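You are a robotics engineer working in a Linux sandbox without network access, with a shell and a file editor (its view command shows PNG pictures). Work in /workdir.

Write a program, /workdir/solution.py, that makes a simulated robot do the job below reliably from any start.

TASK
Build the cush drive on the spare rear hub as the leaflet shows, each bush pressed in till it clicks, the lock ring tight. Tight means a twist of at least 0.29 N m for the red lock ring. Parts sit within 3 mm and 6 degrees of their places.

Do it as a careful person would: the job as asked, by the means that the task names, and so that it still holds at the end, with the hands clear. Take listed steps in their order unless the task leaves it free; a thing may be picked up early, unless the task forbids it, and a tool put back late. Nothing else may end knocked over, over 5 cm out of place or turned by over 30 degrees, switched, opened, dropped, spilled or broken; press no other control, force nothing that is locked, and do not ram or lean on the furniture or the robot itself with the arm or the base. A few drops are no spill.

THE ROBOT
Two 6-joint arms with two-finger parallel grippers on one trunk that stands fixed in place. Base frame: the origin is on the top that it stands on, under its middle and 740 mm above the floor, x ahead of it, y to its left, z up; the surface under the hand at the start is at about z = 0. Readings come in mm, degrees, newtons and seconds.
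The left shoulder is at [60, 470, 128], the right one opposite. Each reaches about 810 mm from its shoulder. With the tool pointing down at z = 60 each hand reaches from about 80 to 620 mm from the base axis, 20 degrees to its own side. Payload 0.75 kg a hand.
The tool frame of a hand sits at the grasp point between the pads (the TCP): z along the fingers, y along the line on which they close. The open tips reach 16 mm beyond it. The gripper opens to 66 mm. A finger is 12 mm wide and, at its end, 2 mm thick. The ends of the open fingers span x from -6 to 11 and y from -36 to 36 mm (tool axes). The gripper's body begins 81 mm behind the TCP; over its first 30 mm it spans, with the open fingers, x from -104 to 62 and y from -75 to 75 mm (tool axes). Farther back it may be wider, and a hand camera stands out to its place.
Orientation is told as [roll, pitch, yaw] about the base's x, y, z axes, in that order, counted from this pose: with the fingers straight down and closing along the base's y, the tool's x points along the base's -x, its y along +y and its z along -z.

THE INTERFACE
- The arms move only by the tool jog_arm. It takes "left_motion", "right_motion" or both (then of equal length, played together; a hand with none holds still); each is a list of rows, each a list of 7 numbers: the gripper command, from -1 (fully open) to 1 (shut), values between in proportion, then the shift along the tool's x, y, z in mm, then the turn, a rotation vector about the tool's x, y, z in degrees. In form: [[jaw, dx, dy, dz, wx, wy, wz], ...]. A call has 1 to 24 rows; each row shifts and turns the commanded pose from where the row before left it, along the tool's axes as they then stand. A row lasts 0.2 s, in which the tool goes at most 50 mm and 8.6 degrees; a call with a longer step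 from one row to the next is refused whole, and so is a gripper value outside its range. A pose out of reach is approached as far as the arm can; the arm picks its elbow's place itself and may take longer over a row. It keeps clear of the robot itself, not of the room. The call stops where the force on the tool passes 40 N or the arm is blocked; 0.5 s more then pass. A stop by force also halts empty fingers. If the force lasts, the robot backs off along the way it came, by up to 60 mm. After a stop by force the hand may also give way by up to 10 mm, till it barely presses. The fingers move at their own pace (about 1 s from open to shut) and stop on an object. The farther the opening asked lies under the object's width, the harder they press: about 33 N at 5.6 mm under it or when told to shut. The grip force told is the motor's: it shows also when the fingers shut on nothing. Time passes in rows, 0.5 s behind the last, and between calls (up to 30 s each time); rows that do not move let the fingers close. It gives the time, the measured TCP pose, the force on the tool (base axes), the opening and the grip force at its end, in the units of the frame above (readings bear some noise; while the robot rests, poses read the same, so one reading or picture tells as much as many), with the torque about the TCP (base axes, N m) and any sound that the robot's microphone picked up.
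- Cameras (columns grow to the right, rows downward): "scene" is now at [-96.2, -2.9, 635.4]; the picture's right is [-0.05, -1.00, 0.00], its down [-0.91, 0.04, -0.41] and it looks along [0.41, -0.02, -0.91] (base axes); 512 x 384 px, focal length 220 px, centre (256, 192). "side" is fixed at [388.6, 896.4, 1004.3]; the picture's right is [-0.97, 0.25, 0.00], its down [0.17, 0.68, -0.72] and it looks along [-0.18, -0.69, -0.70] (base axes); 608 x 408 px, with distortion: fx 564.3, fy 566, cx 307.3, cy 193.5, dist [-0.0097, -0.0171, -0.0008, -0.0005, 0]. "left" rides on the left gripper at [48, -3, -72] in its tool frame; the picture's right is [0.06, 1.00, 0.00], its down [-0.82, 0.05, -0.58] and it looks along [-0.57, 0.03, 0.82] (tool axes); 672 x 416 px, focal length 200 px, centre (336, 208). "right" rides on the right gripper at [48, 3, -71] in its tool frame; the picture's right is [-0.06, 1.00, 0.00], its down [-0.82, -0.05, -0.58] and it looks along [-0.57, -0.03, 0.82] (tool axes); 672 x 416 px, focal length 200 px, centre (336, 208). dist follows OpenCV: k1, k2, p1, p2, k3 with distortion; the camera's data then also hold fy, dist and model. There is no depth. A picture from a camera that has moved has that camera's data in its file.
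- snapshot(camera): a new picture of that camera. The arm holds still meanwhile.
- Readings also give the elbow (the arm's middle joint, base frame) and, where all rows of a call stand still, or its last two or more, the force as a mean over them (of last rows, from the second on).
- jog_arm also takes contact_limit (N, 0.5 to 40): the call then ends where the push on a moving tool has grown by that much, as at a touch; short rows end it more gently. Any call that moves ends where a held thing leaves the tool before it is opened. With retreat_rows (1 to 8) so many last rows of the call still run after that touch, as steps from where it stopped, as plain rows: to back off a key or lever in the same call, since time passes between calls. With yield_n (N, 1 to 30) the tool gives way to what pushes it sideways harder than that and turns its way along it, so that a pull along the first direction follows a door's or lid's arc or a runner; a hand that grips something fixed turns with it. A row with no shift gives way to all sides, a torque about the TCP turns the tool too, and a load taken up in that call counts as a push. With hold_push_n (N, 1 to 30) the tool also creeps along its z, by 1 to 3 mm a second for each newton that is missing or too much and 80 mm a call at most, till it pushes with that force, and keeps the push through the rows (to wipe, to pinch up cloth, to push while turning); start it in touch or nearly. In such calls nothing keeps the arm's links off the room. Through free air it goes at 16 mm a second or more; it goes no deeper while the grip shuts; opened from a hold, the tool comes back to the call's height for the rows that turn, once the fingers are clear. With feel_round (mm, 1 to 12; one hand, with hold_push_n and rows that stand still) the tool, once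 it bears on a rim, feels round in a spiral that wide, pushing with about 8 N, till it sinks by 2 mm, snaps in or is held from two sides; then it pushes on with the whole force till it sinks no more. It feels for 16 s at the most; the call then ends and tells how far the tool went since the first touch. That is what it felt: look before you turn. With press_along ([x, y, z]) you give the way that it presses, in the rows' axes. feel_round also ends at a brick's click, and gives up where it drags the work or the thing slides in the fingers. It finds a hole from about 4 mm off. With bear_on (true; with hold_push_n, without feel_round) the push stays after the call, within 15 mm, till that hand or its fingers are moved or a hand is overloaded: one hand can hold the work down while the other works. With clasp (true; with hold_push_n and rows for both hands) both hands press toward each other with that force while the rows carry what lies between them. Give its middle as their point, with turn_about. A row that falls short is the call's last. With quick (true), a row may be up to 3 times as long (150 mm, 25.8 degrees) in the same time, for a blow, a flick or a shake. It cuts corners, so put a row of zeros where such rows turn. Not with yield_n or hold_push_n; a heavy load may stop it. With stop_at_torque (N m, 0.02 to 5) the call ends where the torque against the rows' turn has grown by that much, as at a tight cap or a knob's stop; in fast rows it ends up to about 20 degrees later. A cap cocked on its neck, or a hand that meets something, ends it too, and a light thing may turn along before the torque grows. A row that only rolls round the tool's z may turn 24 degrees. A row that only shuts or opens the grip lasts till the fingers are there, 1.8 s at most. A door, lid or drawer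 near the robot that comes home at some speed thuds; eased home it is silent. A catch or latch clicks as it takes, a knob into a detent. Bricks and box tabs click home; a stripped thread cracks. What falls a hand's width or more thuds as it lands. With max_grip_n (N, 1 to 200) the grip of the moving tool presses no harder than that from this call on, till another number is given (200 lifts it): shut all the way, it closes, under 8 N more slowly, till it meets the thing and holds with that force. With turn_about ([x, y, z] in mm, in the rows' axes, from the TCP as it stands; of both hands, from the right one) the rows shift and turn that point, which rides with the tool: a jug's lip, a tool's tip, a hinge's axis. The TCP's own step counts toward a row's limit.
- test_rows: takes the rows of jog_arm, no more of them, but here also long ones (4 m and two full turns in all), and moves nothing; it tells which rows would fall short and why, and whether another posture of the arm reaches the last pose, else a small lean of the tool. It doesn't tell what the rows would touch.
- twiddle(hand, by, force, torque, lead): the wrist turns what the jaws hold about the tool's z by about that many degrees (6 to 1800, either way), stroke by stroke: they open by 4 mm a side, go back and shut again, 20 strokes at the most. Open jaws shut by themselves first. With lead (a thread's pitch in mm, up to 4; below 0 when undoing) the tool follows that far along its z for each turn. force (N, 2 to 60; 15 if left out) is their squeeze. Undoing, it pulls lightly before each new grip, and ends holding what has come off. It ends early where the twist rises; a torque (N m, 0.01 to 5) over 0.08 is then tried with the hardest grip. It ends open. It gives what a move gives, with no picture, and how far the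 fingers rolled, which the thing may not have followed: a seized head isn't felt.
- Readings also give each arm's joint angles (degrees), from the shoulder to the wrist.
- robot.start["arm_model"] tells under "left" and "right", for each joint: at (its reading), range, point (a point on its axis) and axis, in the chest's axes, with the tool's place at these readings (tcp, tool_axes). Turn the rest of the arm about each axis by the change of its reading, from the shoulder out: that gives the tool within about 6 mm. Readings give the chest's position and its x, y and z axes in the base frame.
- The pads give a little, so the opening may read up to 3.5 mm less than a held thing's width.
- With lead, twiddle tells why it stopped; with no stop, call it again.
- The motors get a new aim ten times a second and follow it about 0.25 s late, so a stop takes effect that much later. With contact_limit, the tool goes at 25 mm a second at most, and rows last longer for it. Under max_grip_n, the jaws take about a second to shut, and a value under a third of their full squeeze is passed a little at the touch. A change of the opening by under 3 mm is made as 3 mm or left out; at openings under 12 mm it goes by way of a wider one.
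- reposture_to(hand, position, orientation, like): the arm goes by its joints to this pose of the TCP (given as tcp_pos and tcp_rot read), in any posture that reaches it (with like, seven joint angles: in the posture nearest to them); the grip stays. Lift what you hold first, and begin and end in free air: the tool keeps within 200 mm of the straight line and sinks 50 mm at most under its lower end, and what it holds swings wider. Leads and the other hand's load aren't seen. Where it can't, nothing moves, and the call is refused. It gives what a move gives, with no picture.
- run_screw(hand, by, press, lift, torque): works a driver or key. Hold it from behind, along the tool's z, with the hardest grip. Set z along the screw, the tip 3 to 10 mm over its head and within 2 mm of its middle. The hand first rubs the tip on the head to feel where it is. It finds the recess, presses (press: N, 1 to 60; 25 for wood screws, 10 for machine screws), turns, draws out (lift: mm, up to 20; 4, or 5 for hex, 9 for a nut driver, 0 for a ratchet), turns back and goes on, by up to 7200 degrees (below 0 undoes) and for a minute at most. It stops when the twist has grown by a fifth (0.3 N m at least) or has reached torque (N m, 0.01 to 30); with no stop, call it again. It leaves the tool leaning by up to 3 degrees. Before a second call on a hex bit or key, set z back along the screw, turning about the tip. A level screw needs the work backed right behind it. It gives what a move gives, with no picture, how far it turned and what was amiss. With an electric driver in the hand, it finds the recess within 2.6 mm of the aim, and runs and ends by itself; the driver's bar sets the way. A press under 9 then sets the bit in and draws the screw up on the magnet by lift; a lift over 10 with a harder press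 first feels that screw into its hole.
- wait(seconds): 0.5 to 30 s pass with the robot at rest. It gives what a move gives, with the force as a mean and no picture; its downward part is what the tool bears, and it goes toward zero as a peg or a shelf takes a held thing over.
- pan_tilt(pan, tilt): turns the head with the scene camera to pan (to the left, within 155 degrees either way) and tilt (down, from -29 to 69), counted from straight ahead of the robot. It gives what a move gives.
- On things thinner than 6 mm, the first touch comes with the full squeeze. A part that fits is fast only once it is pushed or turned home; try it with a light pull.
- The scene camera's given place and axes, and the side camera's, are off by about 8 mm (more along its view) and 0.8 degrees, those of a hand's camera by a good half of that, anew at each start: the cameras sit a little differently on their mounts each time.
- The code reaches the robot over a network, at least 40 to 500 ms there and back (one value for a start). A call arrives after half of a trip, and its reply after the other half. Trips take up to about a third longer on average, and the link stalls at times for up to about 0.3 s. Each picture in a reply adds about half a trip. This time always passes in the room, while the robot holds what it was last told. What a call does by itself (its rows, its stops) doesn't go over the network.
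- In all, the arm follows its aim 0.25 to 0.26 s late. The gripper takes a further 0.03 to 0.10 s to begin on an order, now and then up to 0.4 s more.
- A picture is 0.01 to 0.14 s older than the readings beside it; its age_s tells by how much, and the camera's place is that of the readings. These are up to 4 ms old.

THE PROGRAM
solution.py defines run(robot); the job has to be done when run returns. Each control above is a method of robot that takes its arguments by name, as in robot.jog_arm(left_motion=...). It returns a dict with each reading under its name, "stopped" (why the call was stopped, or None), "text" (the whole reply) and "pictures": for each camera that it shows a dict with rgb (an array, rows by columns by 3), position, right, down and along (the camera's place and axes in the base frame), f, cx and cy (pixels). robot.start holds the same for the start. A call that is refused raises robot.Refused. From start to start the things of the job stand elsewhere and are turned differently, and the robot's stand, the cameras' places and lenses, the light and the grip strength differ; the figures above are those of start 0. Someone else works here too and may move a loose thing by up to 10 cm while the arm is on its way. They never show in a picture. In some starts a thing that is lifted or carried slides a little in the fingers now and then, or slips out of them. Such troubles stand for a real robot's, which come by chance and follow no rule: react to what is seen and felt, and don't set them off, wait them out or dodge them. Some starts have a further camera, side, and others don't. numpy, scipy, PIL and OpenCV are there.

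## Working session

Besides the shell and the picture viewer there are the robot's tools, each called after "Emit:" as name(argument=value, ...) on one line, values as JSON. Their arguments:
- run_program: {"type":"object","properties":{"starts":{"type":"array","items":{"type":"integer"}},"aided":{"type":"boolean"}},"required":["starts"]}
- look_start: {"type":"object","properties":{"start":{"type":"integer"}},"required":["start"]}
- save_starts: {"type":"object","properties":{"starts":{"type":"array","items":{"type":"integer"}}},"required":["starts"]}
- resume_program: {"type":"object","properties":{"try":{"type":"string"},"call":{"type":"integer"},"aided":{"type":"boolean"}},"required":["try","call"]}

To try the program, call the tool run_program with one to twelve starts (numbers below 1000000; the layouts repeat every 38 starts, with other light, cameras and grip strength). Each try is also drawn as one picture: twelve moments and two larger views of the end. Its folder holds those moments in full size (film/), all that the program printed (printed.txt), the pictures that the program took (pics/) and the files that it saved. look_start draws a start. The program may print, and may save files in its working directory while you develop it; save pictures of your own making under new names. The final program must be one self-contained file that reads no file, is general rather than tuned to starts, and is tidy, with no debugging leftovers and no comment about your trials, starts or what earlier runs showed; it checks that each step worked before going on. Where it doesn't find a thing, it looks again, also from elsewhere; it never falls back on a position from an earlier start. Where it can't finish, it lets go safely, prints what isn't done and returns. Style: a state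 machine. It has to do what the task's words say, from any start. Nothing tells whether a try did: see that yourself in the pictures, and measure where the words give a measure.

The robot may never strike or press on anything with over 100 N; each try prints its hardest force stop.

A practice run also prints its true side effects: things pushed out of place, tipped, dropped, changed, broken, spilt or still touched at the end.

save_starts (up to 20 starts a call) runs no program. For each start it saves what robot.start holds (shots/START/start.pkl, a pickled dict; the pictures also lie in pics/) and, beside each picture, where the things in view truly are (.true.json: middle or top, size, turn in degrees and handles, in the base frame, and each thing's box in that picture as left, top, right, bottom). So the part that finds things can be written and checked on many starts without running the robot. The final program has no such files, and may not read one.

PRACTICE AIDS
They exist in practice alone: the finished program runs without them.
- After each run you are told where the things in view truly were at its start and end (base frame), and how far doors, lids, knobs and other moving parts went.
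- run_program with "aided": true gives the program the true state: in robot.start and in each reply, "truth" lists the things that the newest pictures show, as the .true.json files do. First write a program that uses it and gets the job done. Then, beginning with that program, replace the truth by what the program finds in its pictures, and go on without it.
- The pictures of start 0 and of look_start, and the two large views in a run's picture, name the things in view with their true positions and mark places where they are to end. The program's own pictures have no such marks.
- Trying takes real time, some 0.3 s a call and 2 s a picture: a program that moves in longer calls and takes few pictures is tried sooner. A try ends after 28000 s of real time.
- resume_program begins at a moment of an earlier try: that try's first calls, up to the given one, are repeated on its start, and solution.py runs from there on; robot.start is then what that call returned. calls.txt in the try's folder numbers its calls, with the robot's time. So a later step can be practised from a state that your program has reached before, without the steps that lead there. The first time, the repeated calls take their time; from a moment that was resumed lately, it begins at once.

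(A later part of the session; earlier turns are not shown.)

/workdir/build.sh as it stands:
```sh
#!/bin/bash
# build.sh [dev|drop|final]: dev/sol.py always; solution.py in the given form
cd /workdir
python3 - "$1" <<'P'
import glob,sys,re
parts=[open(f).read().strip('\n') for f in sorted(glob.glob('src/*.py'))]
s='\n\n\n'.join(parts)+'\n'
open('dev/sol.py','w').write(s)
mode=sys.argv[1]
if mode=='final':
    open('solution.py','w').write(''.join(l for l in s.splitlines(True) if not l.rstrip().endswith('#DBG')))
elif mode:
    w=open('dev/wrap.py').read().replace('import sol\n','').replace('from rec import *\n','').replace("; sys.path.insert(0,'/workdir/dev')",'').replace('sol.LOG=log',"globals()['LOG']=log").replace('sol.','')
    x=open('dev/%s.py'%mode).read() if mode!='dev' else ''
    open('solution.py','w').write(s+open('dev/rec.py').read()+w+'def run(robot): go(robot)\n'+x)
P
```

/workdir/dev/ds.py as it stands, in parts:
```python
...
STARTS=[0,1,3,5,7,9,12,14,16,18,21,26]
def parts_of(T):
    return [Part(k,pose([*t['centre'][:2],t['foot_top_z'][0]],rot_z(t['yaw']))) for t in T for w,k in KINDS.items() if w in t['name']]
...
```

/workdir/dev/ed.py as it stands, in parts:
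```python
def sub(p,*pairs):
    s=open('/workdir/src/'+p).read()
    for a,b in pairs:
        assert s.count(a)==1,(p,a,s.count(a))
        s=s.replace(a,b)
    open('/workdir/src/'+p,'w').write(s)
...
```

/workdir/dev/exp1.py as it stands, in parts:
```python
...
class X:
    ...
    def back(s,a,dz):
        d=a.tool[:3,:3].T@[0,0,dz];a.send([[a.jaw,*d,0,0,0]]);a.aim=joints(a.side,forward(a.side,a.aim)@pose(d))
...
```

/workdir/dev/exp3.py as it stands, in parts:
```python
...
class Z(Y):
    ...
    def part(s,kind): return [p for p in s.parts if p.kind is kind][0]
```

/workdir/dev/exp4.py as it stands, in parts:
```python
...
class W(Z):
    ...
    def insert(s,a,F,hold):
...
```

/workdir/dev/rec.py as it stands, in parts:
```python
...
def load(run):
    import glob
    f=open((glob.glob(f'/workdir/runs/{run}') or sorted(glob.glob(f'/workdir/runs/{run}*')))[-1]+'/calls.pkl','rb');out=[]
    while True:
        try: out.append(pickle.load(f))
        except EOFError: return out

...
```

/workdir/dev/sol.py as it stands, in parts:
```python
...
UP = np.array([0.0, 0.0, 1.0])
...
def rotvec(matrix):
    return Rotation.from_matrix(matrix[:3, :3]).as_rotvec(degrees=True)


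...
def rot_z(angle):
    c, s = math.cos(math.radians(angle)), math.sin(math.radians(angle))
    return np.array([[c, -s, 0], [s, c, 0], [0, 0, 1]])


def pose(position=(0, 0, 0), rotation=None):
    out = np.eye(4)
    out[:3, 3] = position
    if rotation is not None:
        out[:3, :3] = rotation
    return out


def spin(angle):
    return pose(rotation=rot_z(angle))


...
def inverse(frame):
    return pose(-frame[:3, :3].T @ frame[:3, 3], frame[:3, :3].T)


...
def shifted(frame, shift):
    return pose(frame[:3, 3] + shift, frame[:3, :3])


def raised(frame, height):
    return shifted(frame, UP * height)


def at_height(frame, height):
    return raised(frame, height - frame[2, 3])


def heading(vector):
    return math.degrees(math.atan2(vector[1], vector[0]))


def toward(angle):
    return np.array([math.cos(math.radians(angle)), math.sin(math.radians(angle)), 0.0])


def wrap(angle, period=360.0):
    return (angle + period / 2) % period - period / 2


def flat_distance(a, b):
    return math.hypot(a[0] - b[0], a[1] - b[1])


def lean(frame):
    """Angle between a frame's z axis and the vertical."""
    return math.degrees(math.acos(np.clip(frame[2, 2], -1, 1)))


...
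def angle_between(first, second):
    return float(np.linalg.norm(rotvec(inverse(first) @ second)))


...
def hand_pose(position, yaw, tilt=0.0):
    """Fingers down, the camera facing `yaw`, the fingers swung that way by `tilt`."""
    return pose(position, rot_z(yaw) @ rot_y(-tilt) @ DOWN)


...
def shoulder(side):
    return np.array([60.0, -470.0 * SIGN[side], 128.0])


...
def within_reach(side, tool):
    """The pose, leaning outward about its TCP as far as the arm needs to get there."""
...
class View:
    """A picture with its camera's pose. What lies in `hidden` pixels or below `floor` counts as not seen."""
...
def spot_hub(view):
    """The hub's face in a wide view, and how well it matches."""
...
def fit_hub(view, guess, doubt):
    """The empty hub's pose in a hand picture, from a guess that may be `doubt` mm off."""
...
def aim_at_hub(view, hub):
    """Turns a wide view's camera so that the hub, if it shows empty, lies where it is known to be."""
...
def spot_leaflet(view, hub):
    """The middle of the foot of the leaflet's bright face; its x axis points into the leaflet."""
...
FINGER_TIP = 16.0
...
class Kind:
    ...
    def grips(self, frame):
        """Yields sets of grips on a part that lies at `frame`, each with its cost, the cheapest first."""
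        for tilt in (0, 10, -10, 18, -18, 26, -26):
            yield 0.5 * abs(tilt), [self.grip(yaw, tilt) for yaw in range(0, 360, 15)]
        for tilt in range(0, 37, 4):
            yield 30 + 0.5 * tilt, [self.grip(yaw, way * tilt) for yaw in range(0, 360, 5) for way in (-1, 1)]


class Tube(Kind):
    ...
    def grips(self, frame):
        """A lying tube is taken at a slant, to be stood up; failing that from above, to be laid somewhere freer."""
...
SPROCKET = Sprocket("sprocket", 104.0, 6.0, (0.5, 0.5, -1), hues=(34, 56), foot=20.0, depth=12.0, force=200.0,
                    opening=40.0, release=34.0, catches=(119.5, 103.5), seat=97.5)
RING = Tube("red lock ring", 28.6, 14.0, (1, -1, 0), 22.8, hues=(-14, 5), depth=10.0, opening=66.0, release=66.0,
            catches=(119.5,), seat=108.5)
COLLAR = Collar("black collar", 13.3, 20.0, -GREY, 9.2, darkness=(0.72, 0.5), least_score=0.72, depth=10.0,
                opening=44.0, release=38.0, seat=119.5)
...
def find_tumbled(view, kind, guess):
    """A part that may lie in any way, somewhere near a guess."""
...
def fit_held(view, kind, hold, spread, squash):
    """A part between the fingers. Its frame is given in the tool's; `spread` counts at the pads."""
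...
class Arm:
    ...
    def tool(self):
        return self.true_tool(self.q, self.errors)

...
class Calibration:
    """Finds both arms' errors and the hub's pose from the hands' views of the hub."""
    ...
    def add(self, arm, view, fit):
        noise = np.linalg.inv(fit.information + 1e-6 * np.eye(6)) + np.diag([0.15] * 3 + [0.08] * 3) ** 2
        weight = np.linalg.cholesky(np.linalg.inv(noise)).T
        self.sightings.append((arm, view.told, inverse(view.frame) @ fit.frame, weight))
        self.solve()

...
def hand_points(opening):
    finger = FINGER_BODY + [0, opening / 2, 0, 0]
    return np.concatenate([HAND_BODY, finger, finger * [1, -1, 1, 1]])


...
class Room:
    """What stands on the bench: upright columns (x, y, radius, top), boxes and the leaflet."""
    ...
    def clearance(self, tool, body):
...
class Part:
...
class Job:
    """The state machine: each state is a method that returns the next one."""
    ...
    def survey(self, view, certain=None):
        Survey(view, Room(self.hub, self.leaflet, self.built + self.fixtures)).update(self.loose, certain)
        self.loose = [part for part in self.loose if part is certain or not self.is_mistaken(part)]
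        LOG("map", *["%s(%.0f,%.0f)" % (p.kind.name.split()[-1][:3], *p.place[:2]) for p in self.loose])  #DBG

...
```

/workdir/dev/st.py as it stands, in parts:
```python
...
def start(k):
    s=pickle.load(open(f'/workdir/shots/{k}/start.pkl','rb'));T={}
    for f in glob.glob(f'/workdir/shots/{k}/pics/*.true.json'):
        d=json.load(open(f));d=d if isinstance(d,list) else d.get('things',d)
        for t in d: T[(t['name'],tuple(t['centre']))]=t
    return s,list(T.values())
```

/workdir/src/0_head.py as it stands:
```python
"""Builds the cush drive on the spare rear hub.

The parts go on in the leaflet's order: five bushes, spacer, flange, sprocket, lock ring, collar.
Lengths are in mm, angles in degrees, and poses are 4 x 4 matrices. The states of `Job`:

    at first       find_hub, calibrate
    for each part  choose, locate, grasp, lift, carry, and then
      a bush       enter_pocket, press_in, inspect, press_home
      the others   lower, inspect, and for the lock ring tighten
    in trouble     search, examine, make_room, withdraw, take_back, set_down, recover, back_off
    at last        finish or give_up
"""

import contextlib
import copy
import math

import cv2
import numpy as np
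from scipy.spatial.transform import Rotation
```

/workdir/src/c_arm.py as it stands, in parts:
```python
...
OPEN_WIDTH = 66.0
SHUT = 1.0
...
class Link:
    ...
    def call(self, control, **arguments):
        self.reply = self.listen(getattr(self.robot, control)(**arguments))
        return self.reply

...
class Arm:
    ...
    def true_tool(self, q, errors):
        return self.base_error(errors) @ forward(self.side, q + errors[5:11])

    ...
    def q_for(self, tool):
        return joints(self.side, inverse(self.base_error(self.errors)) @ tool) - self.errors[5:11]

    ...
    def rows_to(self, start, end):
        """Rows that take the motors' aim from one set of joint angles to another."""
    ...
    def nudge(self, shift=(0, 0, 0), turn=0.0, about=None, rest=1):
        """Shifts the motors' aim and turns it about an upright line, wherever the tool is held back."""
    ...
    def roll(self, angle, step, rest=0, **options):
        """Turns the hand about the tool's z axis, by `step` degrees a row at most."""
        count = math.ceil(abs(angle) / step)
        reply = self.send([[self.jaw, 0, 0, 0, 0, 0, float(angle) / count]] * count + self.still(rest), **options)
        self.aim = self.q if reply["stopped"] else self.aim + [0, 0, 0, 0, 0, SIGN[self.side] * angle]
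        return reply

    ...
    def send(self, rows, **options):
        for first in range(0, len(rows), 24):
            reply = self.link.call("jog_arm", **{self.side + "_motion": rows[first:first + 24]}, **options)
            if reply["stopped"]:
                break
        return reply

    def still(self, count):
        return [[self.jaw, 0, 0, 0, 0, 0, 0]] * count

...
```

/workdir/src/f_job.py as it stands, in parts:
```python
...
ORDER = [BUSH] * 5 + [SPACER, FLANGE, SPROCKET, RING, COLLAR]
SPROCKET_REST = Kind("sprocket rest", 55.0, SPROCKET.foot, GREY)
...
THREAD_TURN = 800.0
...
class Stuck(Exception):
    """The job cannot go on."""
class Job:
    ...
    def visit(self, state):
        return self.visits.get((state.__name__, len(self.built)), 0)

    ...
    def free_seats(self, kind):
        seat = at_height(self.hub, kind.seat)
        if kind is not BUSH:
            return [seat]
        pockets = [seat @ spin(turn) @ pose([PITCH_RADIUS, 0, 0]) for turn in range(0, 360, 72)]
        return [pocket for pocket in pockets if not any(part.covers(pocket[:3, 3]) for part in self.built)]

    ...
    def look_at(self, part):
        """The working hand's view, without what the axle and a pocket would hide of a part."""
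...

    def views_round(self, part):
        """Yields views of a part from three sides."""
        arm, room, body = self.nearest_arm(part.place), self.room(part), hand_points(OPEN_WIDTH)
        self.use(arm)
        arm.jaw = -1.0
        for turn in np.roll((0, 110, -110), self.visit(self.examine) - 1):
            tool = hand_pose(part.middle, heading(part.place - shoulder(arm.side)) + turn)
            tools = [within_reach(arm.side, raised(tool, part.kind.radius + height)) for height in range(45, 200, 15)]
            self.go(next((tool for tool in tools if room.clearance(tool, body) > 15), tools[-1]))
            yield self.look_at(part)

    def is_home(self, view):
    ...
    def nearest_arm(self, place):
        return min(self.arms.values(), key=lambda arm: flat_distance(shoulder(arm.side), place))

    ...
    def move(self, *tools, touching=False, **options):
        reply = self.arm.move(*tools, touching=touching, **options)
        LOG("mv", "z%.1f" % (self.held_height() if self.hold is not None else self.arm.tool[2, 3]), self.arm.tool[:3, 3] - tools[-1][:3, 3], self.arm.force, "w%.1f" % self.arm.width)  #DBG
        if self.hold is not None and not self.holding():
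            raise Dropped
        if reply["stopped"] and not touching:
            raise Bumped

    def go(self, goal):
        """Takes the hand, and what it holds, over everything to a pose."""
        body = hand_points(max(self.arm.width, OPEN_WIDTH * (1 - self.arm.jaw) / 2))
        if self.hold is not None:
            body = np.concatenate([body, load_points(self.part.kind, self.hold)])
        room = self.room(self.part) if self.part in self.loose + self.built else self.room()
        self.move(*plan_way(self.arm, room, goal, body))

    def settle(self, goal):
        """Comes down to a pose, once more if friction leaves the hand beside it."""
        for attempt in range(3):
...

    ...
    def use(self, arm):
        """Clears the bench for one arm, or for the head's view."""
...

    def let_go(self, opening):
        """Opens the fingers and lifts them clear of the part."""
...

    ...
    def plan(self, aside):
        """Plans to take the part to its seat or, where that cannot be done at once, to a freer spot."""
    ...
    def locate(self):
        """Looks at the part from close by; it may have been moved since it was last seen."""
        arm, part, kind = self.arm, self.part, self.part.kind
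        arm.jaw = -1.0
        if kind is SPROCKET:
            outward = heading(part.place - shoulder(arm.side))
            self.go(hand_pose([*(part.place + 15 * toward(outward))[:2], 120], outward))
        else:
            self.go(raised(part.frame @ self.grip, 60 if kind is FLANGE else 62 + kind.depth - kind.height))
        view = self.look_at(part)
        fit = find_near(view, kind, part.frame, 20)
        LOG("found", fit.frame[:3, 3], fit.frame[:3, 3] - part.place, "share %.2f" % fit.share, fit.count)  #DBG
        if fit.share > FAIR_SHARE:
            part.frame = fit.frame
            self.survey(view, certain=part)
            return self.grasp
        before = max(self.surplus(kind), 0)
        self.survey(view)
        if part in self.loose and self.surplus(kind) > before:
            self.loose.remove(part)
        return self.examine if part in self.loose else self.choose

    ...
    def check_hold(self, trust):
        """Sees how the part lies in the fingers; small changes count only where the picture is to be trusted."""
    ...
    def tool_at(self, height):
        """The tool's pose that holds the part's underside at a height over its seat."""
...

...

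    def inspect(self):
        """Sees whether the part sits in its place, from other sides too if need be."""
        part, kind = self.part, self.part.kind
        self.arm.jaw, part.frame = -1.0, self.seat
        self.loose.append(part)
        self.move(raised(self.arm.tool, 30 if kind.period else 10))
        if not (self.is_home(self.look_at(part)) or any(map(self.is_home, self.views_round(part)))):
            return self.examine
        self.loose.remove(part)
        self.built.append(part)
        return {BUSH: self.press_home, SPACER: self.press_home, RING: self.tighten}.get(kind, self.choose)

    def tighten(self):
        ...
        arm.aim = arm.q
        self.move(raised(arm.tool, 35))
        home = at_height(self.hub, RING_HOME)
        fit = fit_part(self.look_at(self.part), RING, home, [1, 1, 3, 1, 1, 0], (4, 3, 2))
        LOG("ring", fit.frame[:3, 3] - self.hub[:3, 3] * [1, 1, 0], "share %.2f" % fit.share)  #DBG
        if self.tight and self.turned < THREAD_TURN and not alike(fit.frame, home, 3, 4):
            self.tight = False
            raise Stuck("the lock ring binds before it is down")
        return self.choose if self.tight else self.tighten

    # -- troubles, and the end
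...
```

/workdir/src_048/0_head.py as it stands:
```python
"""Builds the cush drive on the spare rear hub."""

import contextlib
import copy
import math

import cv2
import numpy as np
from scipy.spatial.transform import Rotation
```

View /workdir/pics/m134b.png

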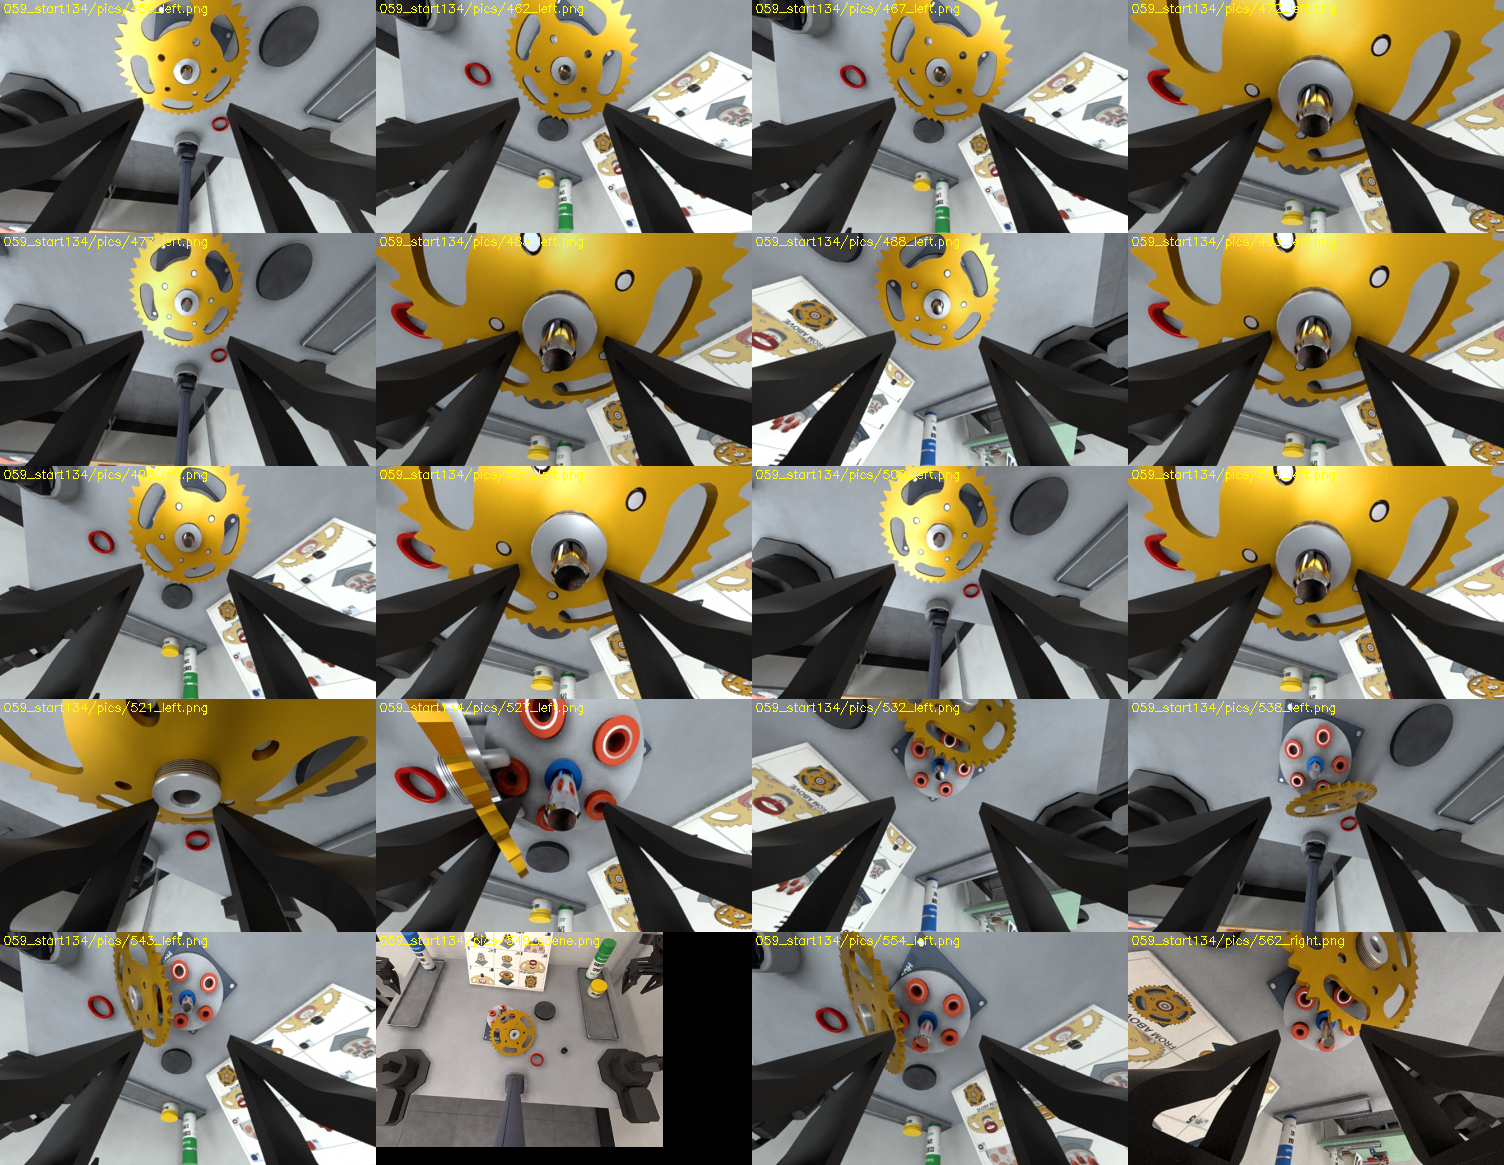

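```bash
cd /workdir; cat dev/wrap.py dev/rec.py; cat runs/059_start134/pics/450_left.json | head -c 600; echo; ls runs/059_start134/pics | grep png | sort -n | head -18 | tr '\n' ' '; sed -n '380,400p' runs/059_start134/calls.txt | tr '\n' ';'
```

```text
import sys,traceback; sys.path.insert(0,'/workdir/dev')
import sol
from rec import *
class Rec2(Rec):
    def dump(s,x):
        super().dump(x)
        if x[0] in('cal','start'): s.T=getattr(s,'T',None) or (x[0]=='start' and x[2].get('truth'));return
        r=x[2];n=[l for l in r['text'].split('\n') if l.strip() and not l.startswith(('left','right','chest','head','clock','stops so far'))]
        if x[0]=='snapshot': n=[l for l in n if 'heard' in l]
        if n or r.get('stopped'): s.log('  >>',' | '.join(n).replace('; the commanded pose is now the measured one','').replace(' tool went since the first touch','').replace('it sank and bears again, or is held from two sides','sank')[:200])
def pack(job):
    P=list({id(p):p for p in job.loose+job.built+job.fixtures+job.mistaken+[job.part] if p}.values());ix=lambda p:[id(x) for x in P].index(id(p))
    d={k:v for k,v in vars(job).items() if k in('hub','leaflet','head_error','tight','turned','grip','hold','seat','seats','aside','visits','unheard')}
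    return dict(d=d,P=[(p.kind.name,p.frame) for p in P],L={k:[ix(p) for p in getattr(job,k)] for k in('loose','built','fixtures','mistaken')},part=job.part and [ix(job.part)],
        arm=job.arm and job.arm.side,arms={s:{k:v for k,v in vars(a).items() if k!='link'} for s,a in job.arms.items()},reply={k:v for k,v in job.link.reply.items() if k!='pictures'},clicks=job.link.clicks,presses={ix(p):(a.side,t) for p,(a,t) in job.presses.items() if id(p) in map(id,P)})
def unpack(job,run,n,name=None):
    f=open('/workdir/runs/%s/states.pkl'%run,'rb');S=[]
    while f.peek(1): S.append(pickle.load(f))
    _,name,s=[x for x in S if x[0]==n and name in(None,x[1])][0]
    K={k.name:k for k in sol.ORDER+[sol.SPROCKET_REST]};P=[sol.Part(K[k],F) for k,F in s['P']]
    vars(job).update(s['d']);vars(job).update({k:[P[i] for i in v] for k,v in s['L'].items()})
    job.part=s['part'] and P[s['part'][0]];job.arm=s['arm'] and job.arms[s['arm']];job.link.reply=s['reply'];job.link.clicks=s.get('clicks',min(5,len(job.built)));job.presses={P[i]:(job.arms[a],t) for i,(a,t) in s.get('presses',{}).items()}
    for k,a in job.arms.items(): vars(a).update(s['arms'][k])
    return name
def go(robot,replay=None,restore=None,then=None):
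    robot=Rec2(robot,replay);last=[None];sf=open('states.pkl','wb')
    if restore:
        robot.start=pickle.load(open('/workdir/runs/%s/calls.pkl'%restore[0],'rb'))[2];robot.f.seek(0);robot.f.truncate();robot.dump(('start',{},robot.start));robot.last={}
    def log(*a):
        if isinstance(a[0],tuple): robot.dump(a[0]);return
        if a[0]=='map':
            last[0]=a;return
        if last[0]: robot.log(*last[0]);last[0]=None
        robot.log(*a)
        if a[0]=='==': pickle.dump((robot.n,a[1],pack(job)),sf);sf.flush()
        if a[0] in('free','sits','ring','tumbled','again') and job.part and robot.last.get('truth'):
            w={'sprocket':'quick','red lock ring':'lock'}.get(job.part.kind.name,job.part.kind.name.split()[-1]);p=job.arm.tool[:3,3]
            t=sorted([t for t in robot.last['truth'] if w in t['name']],key=lambda t:np.linalg.norm(t['centre']-p))
            if t:
                F=job.arm.tool@job.hold if job.hold is not None else job.seat if a[0] in('sits','ring') else job.part.frame
                robot.log('  TRUE-belief',t[0]['centre']-sol.apply(F,[0,0,job.part.kind.height/2]),'tilt',t[0]['tilt'],'vs %.1f'%sol.lean(F))
    sol.LOG=log;job=sol.Job(robot)
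    if restore:
        name=unpack(job,*restore);job.find_hub=getattr(job,then or name);robot.dump(('cal',{s:a.errors for s,a in job.arms.items()},job.hub))
    try: job.run()
    except Exception: robot.log(traceback.format_exc());raise
import pickle,numpy as np,time
np.set_printoptions(suppress=True,precision=2,linewidth=200)
class Rec:
    """records every call for offline study"""
    def __init__(s,robot,replay=None):
        s.old=[]
        if replay:
            C=load(replay[0]);s.old=[c for c in C[1:] if c[0]!='cal'][:replay[1]]
        s.robot=robot;s.start=C[0][2] if replay else robot.start;s.Refused=robot.Refused;s.n=0
        s.f=open('calls.pkl','wb');s.t=open('log.txt','w');s.dump(('start',{},s.start))
    def dump(s,x): pickle.dump(x,s.f);s.f.flush()
    def log(s,*a): print('[%d]'%s.n,*a,file=s.t,flush=True)
    def __getattr__(s,name):
        def f(**kw):
            if s.n<len(s.old):
                assert s.old[s.n][0]==name,(s.n,name,s.old[s.n][0]);r=s.old[s.n][2]
            else: r=getattr(s.robot,name)(**kw)
            s.n+=1;s.dump((name,kw,r));s.last=r;return r
        return f
def load(run):
    import glob
    f=open((glob.glob(f'/workdir/runs/{run}') or sorted(glob.glob(f'/workdir/runs/{run}*')))[-1]+'/calls.pkl','rb');out=[]
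    while True:
        try: out.append(pickle.load(f))
        except EOFError: return out

def notes(r):
    return ' | '.join(l for l in r['text'].split('\n') if not l.startswith(('left','right','chest','head','clock')))
{"position": [257.7, 20.5, 321.0], "right": [-0.7692, 0.639, 0.0007], "down": [0.4976, 0.5983, 0.628], "along": [0.4009, 0.4834, -0.7783], "f": 200.0, "cx": 336.0, "cy": 208.0, "age_s": 0.043}
000_left.png 000_right.png 000_scene.png 000_side.png 005_scene.png 011_left.png 017_left.png 023_left.png 029_left.png 035_left.png 041_left.png 051_right.png 057_right.png 063_right.png 069_right.png 075_right.png 081_right.png 093_left.png 380 462.4 s jog_arm;381 463.2 s jog_arm;382 464.2 s wait;383 464.3 s snapshot;384 465.2 s jog_arm;385 465.9 s jog_arm;386 466.9 s jog_arm;387 467.9 s jog_arm;388 468.8 s jog_arm;389 469.8 s jog_arm;390 470.6 s jog_arm;391 471.7 s jog_arm;392 472.9 s jog_arm;393 475.8 s jog_arm;394 476.8 s jog_arm;395 477.9 s jog_arm;396 478.9 s jog_arm;397 479.7 s jog_arm;398 480.7 s wait;399 480.8 s snapshot;400 482.0 s jog_arm;
```

```bash
cd /workdir; ./build.sh; cat > dev/r134.py <<'E'
import sys,json,glob,pickle,cv2,numpy as np
sys.path.insert(0,'/workdir/dev')
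from sol import *
np.set_printoptions(suppress=True,precision=1,linewidth=200)
D='/workdir/runs/059_start134/pics/'
def pic(n):
    f=glob.glob(D+n+'*.png')[0];p=json.load(open(f[:-4]+'.json'));p['rgb']=cv2.imread(f)[...,::-1];return p
class RB: Refused=Exception
def job():
    r=RB();r.start=pickle.load(open('/workdir/shots/134/start.pkl','rb'));j=Job(r)
    j.first_view=View(pic('005'));j.hub,_=spot_hub(j.first_view);c=Calibration(j.arms,j.hub)
    for side,ns in(('left','011 017 023 029 035 041'),('right','051 057 063 069 075 081')):
        for k,n in enumerate(ns.split()):
            v=look(j.arms[side],n);f=fit_hub(v,c.hub,15 if k else 36);c.add(j.arms[side],v,f)
    j.hub=c.hub;j.worst=c.worst
    j.head_error=pose(rotation=aim_at_hub(j.first_view,j.hub));j.first_view.frame=j.first_view.frame@j.head_error;j.leaflet=spot_leaflet(j.first_view,j.hub);j.survey(j.first_view)
    return j
def look(arm,n,w=66):
    arm.link.picture=lambda c:pic(n);arm.link.reply=dict(arm.link.reply);arm.link.reply[arm.side+'_gripper_width']=w
    v=arm.look();del arm.link.picture;return v
if __name__=='__main__':
    j=job();print(j.worst,j.hub[:3,3],heading(j.hub[:,0]))
    seat=at_height(j.hub,SPROCKET.seat)
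    hold=inverse(next(SPROCKET.grips(None))[1][0])
    for n in('419','424'):
        v=look(j.arms['right'],n,27);f=fit_held(v,SPROCKET,hold,SPROCKET.held_spread,1);print(n,f.frame[:3,3]-hold[:3,3],rotvec(f.frame[:3,:3]@hold[:3,:3].T),'%.2f'%f.share,f.count,'tool',v.tool[:3,3]-j.hub[:3,3]*[1,1,0]);hold=f.frame
    for n,s in[('441','right')]+[(n,'left') for n in '450 456 462 467 472 477 488 498 509'.split()]:
        v=look(j.arms[s],n);f=find_tumbled(v,SPROCKET,raised(seat,5));F=f.frame
        print(n,F[:3,3]-seat[:3,3],'lean %.1f to %.0f turn %.1f share %.2f %d'%(lean(F),heading(F[:,2]),wrap(heading(F[:,0])-heading(seat[:,0]),72),f.share,f.count),'tool',v.tool[:3,3]-j.hub[:3,3]*[1,1,0])
E
echo ok
```

```text
ok
```

Emit:
save_starts(starts=[134])

```text
shots/134: start.pkl, pics/000_scene.true.json, pics/000_right.true.json, pics/000_left.true.json, pics/000_side.true.json
```

```bash
cd /workdir; export OMP_NUM_THREADS=1; python3 dev/r134.py; for f in runs/0{46,48,49,52,56}_*; do ./lg $(basename $f) | awk -v n=$(basename $f) '/== lower 7/{p=1} /== (choose|examine) [78]/{p=0} p&&/felt|sits/{s=s" | "$0; if($0~/felt/)g=1} END{if(g)print n,s}' | cut -c1-260; done
```

```text
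2.9528716348901862 [286.   54.1  77. ] -4.64659011802499
419 [-3.6 -0.7 -1. ] [-0.1 -0.9  0.2] 0.78 61 tool [ 108.6 -145.9   50.8]
424 [-0.6  0.1  6. ] [-0.9 -4.8 -0.1] 0.69 57 tool [-64.5 -39.3 181.2]
441 [-1.5  0.1 16.6] lean 14.7 to -139 turn 0.3 share 0.69 86 tool [-61.5 -39.  169.1]
450 [ 1.2  6.4 -5.9] lean 5.0 to 30 turn -2.9 share 0.62 128 tool [  6.1   4.8 164.1]
456 [-1.5 -0.4 16.9] lean 15.0 to -129 turn -0.3 share 0.59 149 tool [ -1.5  -0.5 253.7]
462 [-1.1 -0.3 18.3] lean 14.6 to -145 turn 1.0 share 0.58 142 tool [ -1.   -0.5 251.7]
467 [-0.9 -0.2 18.4] lean 14.6 to -145 turn -0.6 share 0.59 145 tool [ -0.2   0.1 249.7]
472 [0.  0.1 0.1] lean 0.0 to 0 turn 1.2 share 0.85 118 tool [  7.  -13.8 118.5]
477 [0.5 0.1 3.5] lean 0.0 to 0 turn 1.1 share 0.84 208 tool [  0.9  -1.2 267.6]
488 [ 0.6 -0.1  4. ] lean 0.0 to 0 turn 1.1 share 0.67 167 tool [ -0.5   0.4 247.9]
498 [0.3 0.  4.2] lean 0.0 to 0 turn 1.0 share 0.69 174 tool [ -0.1  -0.8 249. ]
509 [0.4 0.3 3.4] lean 0.0 to 0 turn 1.1 share 0.82 204 tool [  1.    0.3 256.6]
056_start28  | [399] felt [-1.3 0.95 4.75] [3.7 -10.4 -2.2] 28.9 | [417] sits sprocket [-1.41 0.31 0.36] lean 1.7 share 0.57 78
056_start68  | [391] felt [1.57 1.08 -1.74] [1.7 1.9 1.7] 27.9 | [397] sits sprocket [1.11 0.56 -0.01] lean 2.3 share 0.51 66
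```

```bash
cd /workdir; cp -r src src_057; cat dev/ed.py; grep -n "nudge(" src/*.py | cut -c1-120; python3 - <<'E'
import re,glob,collections,numpy as np
S=collections.defaultdict(list)
for f in glob.glob('runs/0[45]*/log.txt'):
    for m in re.finditer(r'sits ([a-z ]+?) \[(.*?)\] lean (\S+) share (\S+)',open(f).read()):
        if float(m.group(4))>.39: S[m.group(1)].append([*map(float,m.group(2).split()),float(m.group(3))])
for k,v in S.items():
    v=np.array(v);z=np.sort(v[:,2]);print(k,len(v),z[:3],z[-4:],np.sort(np.hypot(v[:,0],v[:,1]))[-3:].round(1),np.sort(v[:,3])[-3:])
E
./lg 056_start28 | awk '/== lower 7/{p=1} /== choose 8/{p=0} p' | cut -c1-130 | head -24
```

```text
def sub(p,*pairs):
    s=open('/workdir/src/'+p).read()
    for a,b in pairs:
        assert s.count(a)==1,(p,a,s.count(a))
        s=s.replace(a,b)
    open('/workdir/src/'+p,'w').write(s)
def method(p,name,text):
    import re
    s=open('/workdir/src/'+p).read()
    m=re.search(r'^( *)def %s\(.*?\n(?=\n+(?:\1|)\S|\Z)'%name,s,re.S|re.M)
    assert m,name
    open('/workdir/src/'+p,'w').write(s[:m.start()]+text.strip('\n')+'\n'+s[m.end():])
src/c_arm.py:161:    def nudge(self, shift=(0, 0, 0), turn=0.0, about=None, rest=1):
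src/c_arm.py:185:            self.nudge(UP * (self.force[2] - 4) / 1.3)
src/f_job.py:503:            reply = arm.nudge(shift)
orange bush 343 [-0.95 -0.66 -0.65] [3.38 3.41 3.44 3.46] [1.6 1.8 1.8] [1.2 1.3 1.4]
blue spacer 64 [-2.37 -2.37 -1.91] [0.91 1.28 2.49 2.81] [2.1 2.2 2.2] [0.5 0.8 1. ]
drive flange 64 [-0.25 -0.23 -0.22] [0.59 0.61 0.74 0.74] [1.1 1.2 1.4] [0.6 0.7 0.7]
sprocket 64 [-1.37 -1.02 -0.77] [0.77 0.8  0.83 0.92] [1.4 1.5 1.7] [3.3 3.4 3.5]
red lock ring 63 [-2.3  -2.15 -1.89] [-0.16 -0.1   0.04  4.71] [0.8 0.8 2.3] [0.6 0.7 1.3]
black collar 63 [-3.85 -3.21 -3.2 ] [-0.95 -0.58 -0.57 -0.1 ] [1.8 1.9 2.1] [0.7 0.8 0.9]
[390] == lower 7 t=458
[392] mv z152.3 [-0.16 0.39 0.53] [5.9 16.4 0.6] w29.2
[393] mv z135.2 [-0.53 -0.05 -0.39] [4.6 15.8 0.3] w29.2
[394] mv z124.1 [-0.43 0.27 -1.11] [4.5 16.3 -1.3] w29.2
[395] mv z110.9 [0.78 0.19 -2.73] [-1.3 -2.2 -2.6] w29.2
[396] mv z101.2 [0.15 0.24 3.85] [4.6 14.1 0.4] w28.9
[397] mv z101.1 [-0.17 0.46 8.49] [0. 2.7 18.7] w29.2
[398] >> the right: [-2.2, -0.7, -1.0]
[399] felt [-1.3 0.95 4.75] [3.7 -10.4 -2.2] 28.9
[400] mv z142.2 [-12.72 2.45 -7.97] [-4.3 -13.9 -7.2] w28.9
[400] == carry 7 t=484
[400] seat [283.83 -29.64 97.5] cost 15.1
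[403] mv z172.8 [-0.51 0.14 1.42] [5.1 18. 2.5] w28.9
[405] held [-0.07 0.58 3.47] [-0.33 -0.43 0.67] share 0.65 58
[405] free [-0.06 0.57 3.45] [-0.33 -0.42 0.68] share 0.66 59
[405] == lower 7 t=487
[407] mv z152.0 [-0.02 -0.44 0.15] [5.3 16.6 1.2] w28.9
[408] mv z135.1 [-0.89 -0.67 -0.59] [5.5 15.3 -0.6] w28.9
[409] mv z126.9 [-0.81 -0.12 1.32] [3.9 13.5 0.3] w28.9
[410] mv z112.3 [-0.6 -0.04 -0.94] [-0.1 3.6 0.5] w28.9
[411] mv z98.0 [-0.35 0.72 0.12] [1.2 7.9 13.2] w28.9
[414] mv z139.8 [0.35 -1.11 1.15] [-0.1 -2.2 -4.7] w34.0
[414] == inspect 7 t=496
[415] mv z169.7 [-1.04 0.79 -0.13] [-4. -13.9 -5.4] w66.0
```

```bash
cd /workdir/dev; python3 - <<'E'
from ed import *
sub('c_arm.py',('''    def nudge(self, shift=(0, 0, 0), turn=0.0, about=None, rest=1):
        """Shifts the motors' aim and turns it about an upright line, wherever the tool is held back."""
        aimed = self.true_tool(self.aim, self.errors)
        pivot = pose(aimed[:3, 3] if about is None else about)
        aim = self.q_for(shifted(pivot @ spin(turn) @ inverse(pivot) @ aimed, shift))
        reply = self.send(self.rows_to(self.aim, aim) + self.still(rest))
''','''    def nudge(self, shift=(0, 0, 0), turn=0.0):
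        """Shifts the motors' aim and turns it about the vertical, wherever the tool is held back."""
        aimed = self.true_tool(self.aim, self.errors)
        aim = self.q_for(pose(aimed[:3, 3] + shift, rot_z(turn) @ aimed[:3, :3]))
        reply = self.send(self.rows_to(self.aim, aim) + self.still(1))
'''))
sub('0_head.py',("search, examine, make_room, withdraw, take_back, set_down, recover, back_off","search, examine, make_room, withdraw, press_level, take_back, set_down, recover, back_off"))
sub('f_job.py',('''    def views_round(self, part):
        """Yields views of a part from three sides."""
        arm, room, body = self.nearest_arm(part.place), self.room(part), hand_points(OPEN_WIDTH)
        self.use(arm)
        arm.jaw = -1.0
        for turn in np.roll((0, 110, -110), self.visit(self.examine) - 1):
            tool = hand_pose(part.middle, heading(part.place - shoulder(arm.side)) + turn)
            tools = [within_reach(arm.side, raised(tool, part.kind.radius + height)) for height in range(45, 200, 15)]
            self.go(next((tool for tool in tools if room.clearance(tool, body) > 15), tools[-1]))
            yield self.look_at(part)
''','''    def go_above(self, tool, height):
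        """Takes the open hand some way above a pose, and higher if it needs that to keep clear."""
        room, body = self.room(self.part), hand_points(OPEN_WIDTH)
        tools = [within_reach(self.arm.side, raised(tool, height + more)) for more in range(0, 155, 15)]
        self.arm.jaw = -1.0
        self.go(next((tool for tool in tools if room.clearance(tool, body) > 15), tools[-1]))

    def views_round(self, part):
        """Yields views of a part from three sides."""
        self.use(self.nearest_arm(part.place))
        outward = heading(part.place - shoulder(self.arm.side))
        for turn in np.roll((0, 110, -110), self.visit(self.examine) - 1):
            self.go_above(hand_pose(part.middle, outward + turn), part.kind.radius + 45)
            yield self.look_at(part)
'''),
('''            self.go(hand_pose([*(part.place + 15 * toward(outward))[:2], 120], outward))
''','''            self.go_above(hand_pose(part.place + 15 * toward(outward), outward), 100)
'''),
('''                self.survey(view, certain=part)
                return self.plan(aside=False)
''','''                self.survey(view, certain=part)
                on_boss = part.kind is SPROCKET and flat_distance(part.place, self.hub[:3, 3]) < 6
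                return self.press_level if on_boss and self.visit(self.press_level) < 4 else self.plan(aside=False)
'''),
('''    def inspect(self):
''','''    def press_level(self):
        """Presses on a sprocket that hangs on the flange's boss, at its high and low side, and turns it home."""
        arm, frame = self.arm, self.part.frame
        self.seat = self.free_seats(SPROCKET)[0]
        outward = heading(self.hub[:3, 3] - shoulder(arm.side))
        yaw = outward + wrap(heading(frame[:, 2]) + 90 - outward, 180)
        tool = hand_pose(self.seat[:3, 3] + UP * (SPROCKET.height + FINGER_TIP), yaw)
        self.go_above(tool, 60)
        self.move(raised(tool, 25), raised(tool, -6), touching=True, step=8)
        for turn in (wrap(heading(self.seat[:, 0]) - heading(frame[:, 0]), SPROCKET.period), 4, -8):
            arm.nudge(turn=turn)
        self.let_go(OPEN_WIDTH)
        self.loose.remove(self.part)
        return self.inspect

    def inspect(self):
'''),
('''        return self.choose if self.tight else self.tighten
''','''        if not self.tight and self.turned > 4 * THREAD_TURN:
            raise Stuck("the lock ring does not take the thread")
        return self.choose if self.tight else self.tighten
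'''))
E
cat > res3.py <<'E'

import json,glob
def _pic(n):
    f=glob.glob('/workdir/runs/059_start134/pics/'+n+'_*.png')[0];p=json.load(open(f[:-4]+'.json'));p['rgb']=cv2.imread(f)[...,::-1];return p
def _look(arm,n):
    arm.link.picture=lambda c:_pic(n);v=arm.look();del arm.link.picture;return v
MODE=open('/workdir/dev/mode.txt').read().split()
def find_hub(j):
    s=pickle.load(open('/workdir/shots/134/start.pkl','rb'))
    j.first_view=View(_pic('005'));j.hub,_=spot_hub(j.first_view);c=Calibration(j.arms,j.hub)
    for side,ns in(('left','011 017 023 029 035 041'),('right','051 057 063 069 075 081')):
        for k,n in enumerate(ns.split()):
            v=_look(j.arms[side],n);c.add(j.arms[side],v,fit_hub(v,c.hub,15 if k else 36))
    j.hub=c.hub;j.head_error=pose(rotation=aim_at_hub(j.first_view,j.hub));j.first_view.frame=j.first_view.frame@j.head_error;j.leaflet=spot_leaflet(j.first_view,j.hub);j.survey(j.first_view)
    j.link.call('wait',seconds=.5)
    for a in j.arms.values(): a.aim=a.q
    for k in ORDER[:7]: j.built.append(Part(k,j.free_seats(k)[0]))
    j.part=[p for p in j.loose if p.kind is SPROCKET][0];j.fixtures=[Part(SPROCKET_REST,at_height(j.part.frame,0))]
    j.loose=[p for p in j.loose if p.kind in(RING,COLLAR)];j.link.clicks=5;a=j.arm=j.arms['right']
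    j.seats=j.free_seats(SPROCKET);j.seat=j.seats[0];j.grip=next(SPROCKET.grips(None))[1][0]
    if a.width>31: return j.inspect
    a.jaw=SHUT;j.hold=inverse(j.grip);j.check_hold(True);j.check_hold(True)
    j.seat=min((j.seat@spin(t) for t in range(0,360,72)),key=lambda F:angle_between(F,a.tool@j.hold))
    j.seat=j.seat@spin(float(MODE[0]));j.settle(j.tool_at(151))
    for h in (135,125,113,107): j.move(j.tool_at(h),touching=True,step=8)
    j.let_go(34);j.seat=j.seats[0]
    return j.inspect
Job.find_hub=find_hub
_choose=Job.choose
def choose(self): return self.finish if len(self.built)>7 and MODE[1]=='short' else _choose(self)
Job.choose=choose
class _R:
    def __init__(s,r): s.r=r;s.start=pickle.load(open('/workdir/shots/134/start.pkl','rb'))
    def __getattr__(s,n): return getattr(s.r,n)
def run(robot): go(_R(robot))
E
echo "9 long" > mode.txt; cd ..; ./build.sh res3; cd dev; cat > t70.py <<'E'
from st import start
from ds import *
exec(open('/workdir/dev/t36.py').read().split('for k in STARTS')[0])
o=[]
for k in range(38):
    s,T=start(k);P=parts_of(T);v=View(s['pictures']['scene']);hub,_=spot_hub(v);room=Room(hub,spot_leaflet(v,hub),P)
    p=[p for p in P if p.kind is SPROCKET][0];out=heading(p.place-shoulder('right'))
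    t=raised(hand_pose(p.place+15*toward(out),out),100);o.append('%.0f/%.0f'%(t[2,3],room.clearance(t,hand_points(66))))
print(*o)
E
OMP_NUM_THREADS=1 python3 t70.py
```

```text
120/49 120/49 120/49 120/49 120/49 120/49 120/49 120/49 120/49 120/49 120/49 120/49 120/49 120/49 120/49 120/49 120/49 120/49 120/49 120/49 120/49 120/49 120/49 120/49 120/49 120/49 120/49 120/49 120/49 120/49 120/49 120/49 120/49 120/49 120/49 120/49 120/49 120/49
```

Emit:
resume_program(try="059_start134", call=397)

```text
start 134: the program ran to its end; ended at 734 s after 200 calls; force stops 0; side effects: none; picture: runs/061_start134/film.png
truly, at the start (base frame, mm): blue inner spacer middle [44.0, 224.0, 6.0], turned -7.0 degrees; five-pin drive flange middle [374.0, 326.0, 24.0], turned -154.0 degrees; quick-change sprocket middle [374.0, -154.0, 23.0], turned -91.0 degrees; black axle collar middle [152.0, -223.0, 10.0], turned -160.0 degrees; orange cush bush middle [256.0, 222.0, 14.0], turned -14.0 degrees; orange cush bush middle [390.0, 185.0, 14.0], turned -126.0 degrees; orange cush bush middle [167.0, 33.0, 14.0], turned 72.0 degrees; orange cush bush middle [435.0, 70.0, 14.0], turned 40.0 degrees; orange cush bush middle [186.0, 241.0, 14.0], turned -147.0 degrees; red lock ring middle [111.0, -97.0, 7.0], turned -130.0 degrees; awning hub grease tin middle [502.0, -443.0, 34.0], turned -94.0 degrees; steel drip pan middle [447.0, -434.0, 10.0], turned -94.0 degrees; awning contact spray can middle [622.0, -447.0, 107.0], turned -94.0 degrees; steel drip pan middle [515.0, 523.0, 10.0], turned -94.0 degrees
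truly, at the end (base frame, mm): blue inner spacer middle [287.0, 58.0, 84.0], turned 79.0 degrees; five-pin drive flange middle [288.0, 54.0, 97.0], turned -167.0 degrees; quick-change sprocket middle [287.0, 58.0, 101.0], turned 49.0 degrees; black axle collar middle [287.0, 59.0, 130.0], turned -16.0 degrees; orange cush bush middle [304.0, 101.0, 76.0], turned -72.0 degrees; orange cush bush middle [248.0, 34.0, 76.0], turned -64.0 degrees; orange cush bush middle [298.0, 14.0, 76.0], turned -22.0 degrees; orange cush bush middle [333.0, 55.0, 76.0], turned -91.0 degrees; orange cush bush middle [251.0, 88.0, 76.0], turned -139.0 degrees; red lock ring middle [287.0, 58.0, 111.0], turned -121.0 degrees; steel drip pan middle [447.0, -434.0, 10.0], turned -94.0 degrees; awning hub grease tin middle [502.0, -443.0, 34.0], turned -94.0 degrees; steel drip pan middle [515.0, 523.0, 10.0], turned -94.0 degrees; awning contact spray can middle [622.0, -447.0, 107.0], turned -94.0 degrees; black sprocket rest middle [374.0, -154.0, 10.0], turned -101.0 degrees; awning chain lube can middle [690.0, 511.0, 107.0], turned -94.0 degrees
The cush drive is built.
```

```bash
cd /workdir; ./lg 061_start134 | awk '/== choose 8/{exit} 1' | grep -v "^\[[0-9]*\] mv z2" | cut -c1-120 | tail -22
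```

```text
[0] == find_hub 0 t=0
[1] map spr(374,-163) rin(108,-102) bus(392,182) bus(256,219) bus(185,238) bus(165,30) bus(437,64) spa(42,223) fla(375,3
[1] == inspect 7 t=483
[4] sits sprocket [-1.35 0.45 1.16] lean 1.0 share 0.29 42
[13] sits sprocket [-0.15 0.73 2.64] lean 1.0 share 0.24 59
[19] sits sprocket [-0.39 -1.93 0.64] lean 2.4 share 0.17 42
[24] sits sprocket [-0.76 0.3 3.73] lean 2.6 share 0.21 51
[24] == examine 7 t=516
[29] tumbled [284.95 53.77 115.83] lean 14 share 0.61 149
[29] map rin(110,-99) col(147,-230) spr(285,54)
[29] == press_level 7 t=519
[32] mv z184.9 [-0.57 -1.63 5.43] [5.3 -11.6 2.5] w65.5
[34] mv z118.3 [-1.62 0.35 4.81] [1.3 -3.5 20.2] w65.5
[40] mv z145.3 [-0.5 -0.15 -3.22] [0.3 1.4 -5.1] w65.5
[40] == inspect 7 t=532
[41] mv z175.0 [-1.45 1.19 -0.33] [0.1 0.8 -4.6] w65.5
[43] sits sprocket [-0.16 -0.39 -0.12] lean 0.8 share 0.57 121
```

```bash
cd /workdir; echo "9 short" > dev/mode.txt
```

```text
(no output)
```

Emit:
resume_program(try="059_start134", call=381)

```text
start 134: the program ran to its end; ended at 723 s after 222 calls; force stops 0; side effects: none; picture: runs/062_start134/film.png
truly, at the start (base frame, mm): blue inner spacer middle [44.0, 224.0, 6.0], turned -7.0 degrees; five-pin drive flange middle [374.0, 326.0, 24.0], turned -154.0 degrees; quick-change sprocket middle [374.0, -154.0, 23.0], turned -91.0 degrees; black axle collar middle [152.0, -223.0, 10.0], turned -160.0 degrees; orange cush bush middle [256.0, 222.0, 14.0], turned -14.0 degrees; orange cush bush middle [390.0, 185.0, 14.0], turned -126.0 degrees; orange cush bush middle [167.0, 33.0, 14.0], turned 72.0 degrees; orange cush bush middle [435.0, 70.0, 14.0], turned 40.0 degrees; orange cush bush middle [186.0, 241.0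, 14.0], turned -147.0 degrees; red lock ring middle [111.0, -97.0, 7.0], turned -130.0 degrees; awning hub grease tin middle [502.0, -443.0, 34.0], turned -94.0 degrees; steel drip pan middle [447.0, -434.0, 10.0], turned -94.0 degrees; awning contact spray can middle [622.0, -447.0, 107.0], turned -94.0 degrees; steel drip pan middle [515.0, 523.0, 10.0], turned -94.0 degrees
truly, at the end (base frame, mm): blue inner spacer middle [286.0, 58.0, 84.0], turned 79.0 degrees; five-pin drive flange middle [288.0, 54.0, 97.0], turned -166.0 degrees; quick-change sprocket middle [287.0, 58.0, 101.0], turned 50.0 degrees; black axle collar middle [152.0, -223.0, 10.0], turned -160.0 degrees; orange cush bush middle [304.0, 101.0, 76.0], turned -72.0 degrees; orange cush bush middle [248.0, 34.0, 76.0], turned -64.0 degrees; orange cush bush middle [298.0, 14.0, 76.0], turned -22.0 degrees; orange cush bush middle [333.0, 55.0, 76.0], turned -91.0 degrees; orange cush bush middle [251.0, 88.0, 76.0], turned -139.0 degrees; red lock ring middle [111.0, -97.0, 7.0], turned -130.0 degrees; steel drip pan middle [447.0, -434.0, 10.0], turned -94.0 degrees; awning hub grease tin middle [502.0, -443.0, 34.0], turned -94.0 degrees; steel drip pan middle [515.0, 523.0, 10.0], turned -94.0 degrees; awning contact spray can middle [622.0, -447.0, 107.0], turned -94.0 degrees; black sprocket rest middle [374.0, -154.0, 10.0], turned -101.0 degrees; awning chain lube can middle [690.0, 511.0, 107.0], turned -94.0 degrees
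The cush drive is built.
```

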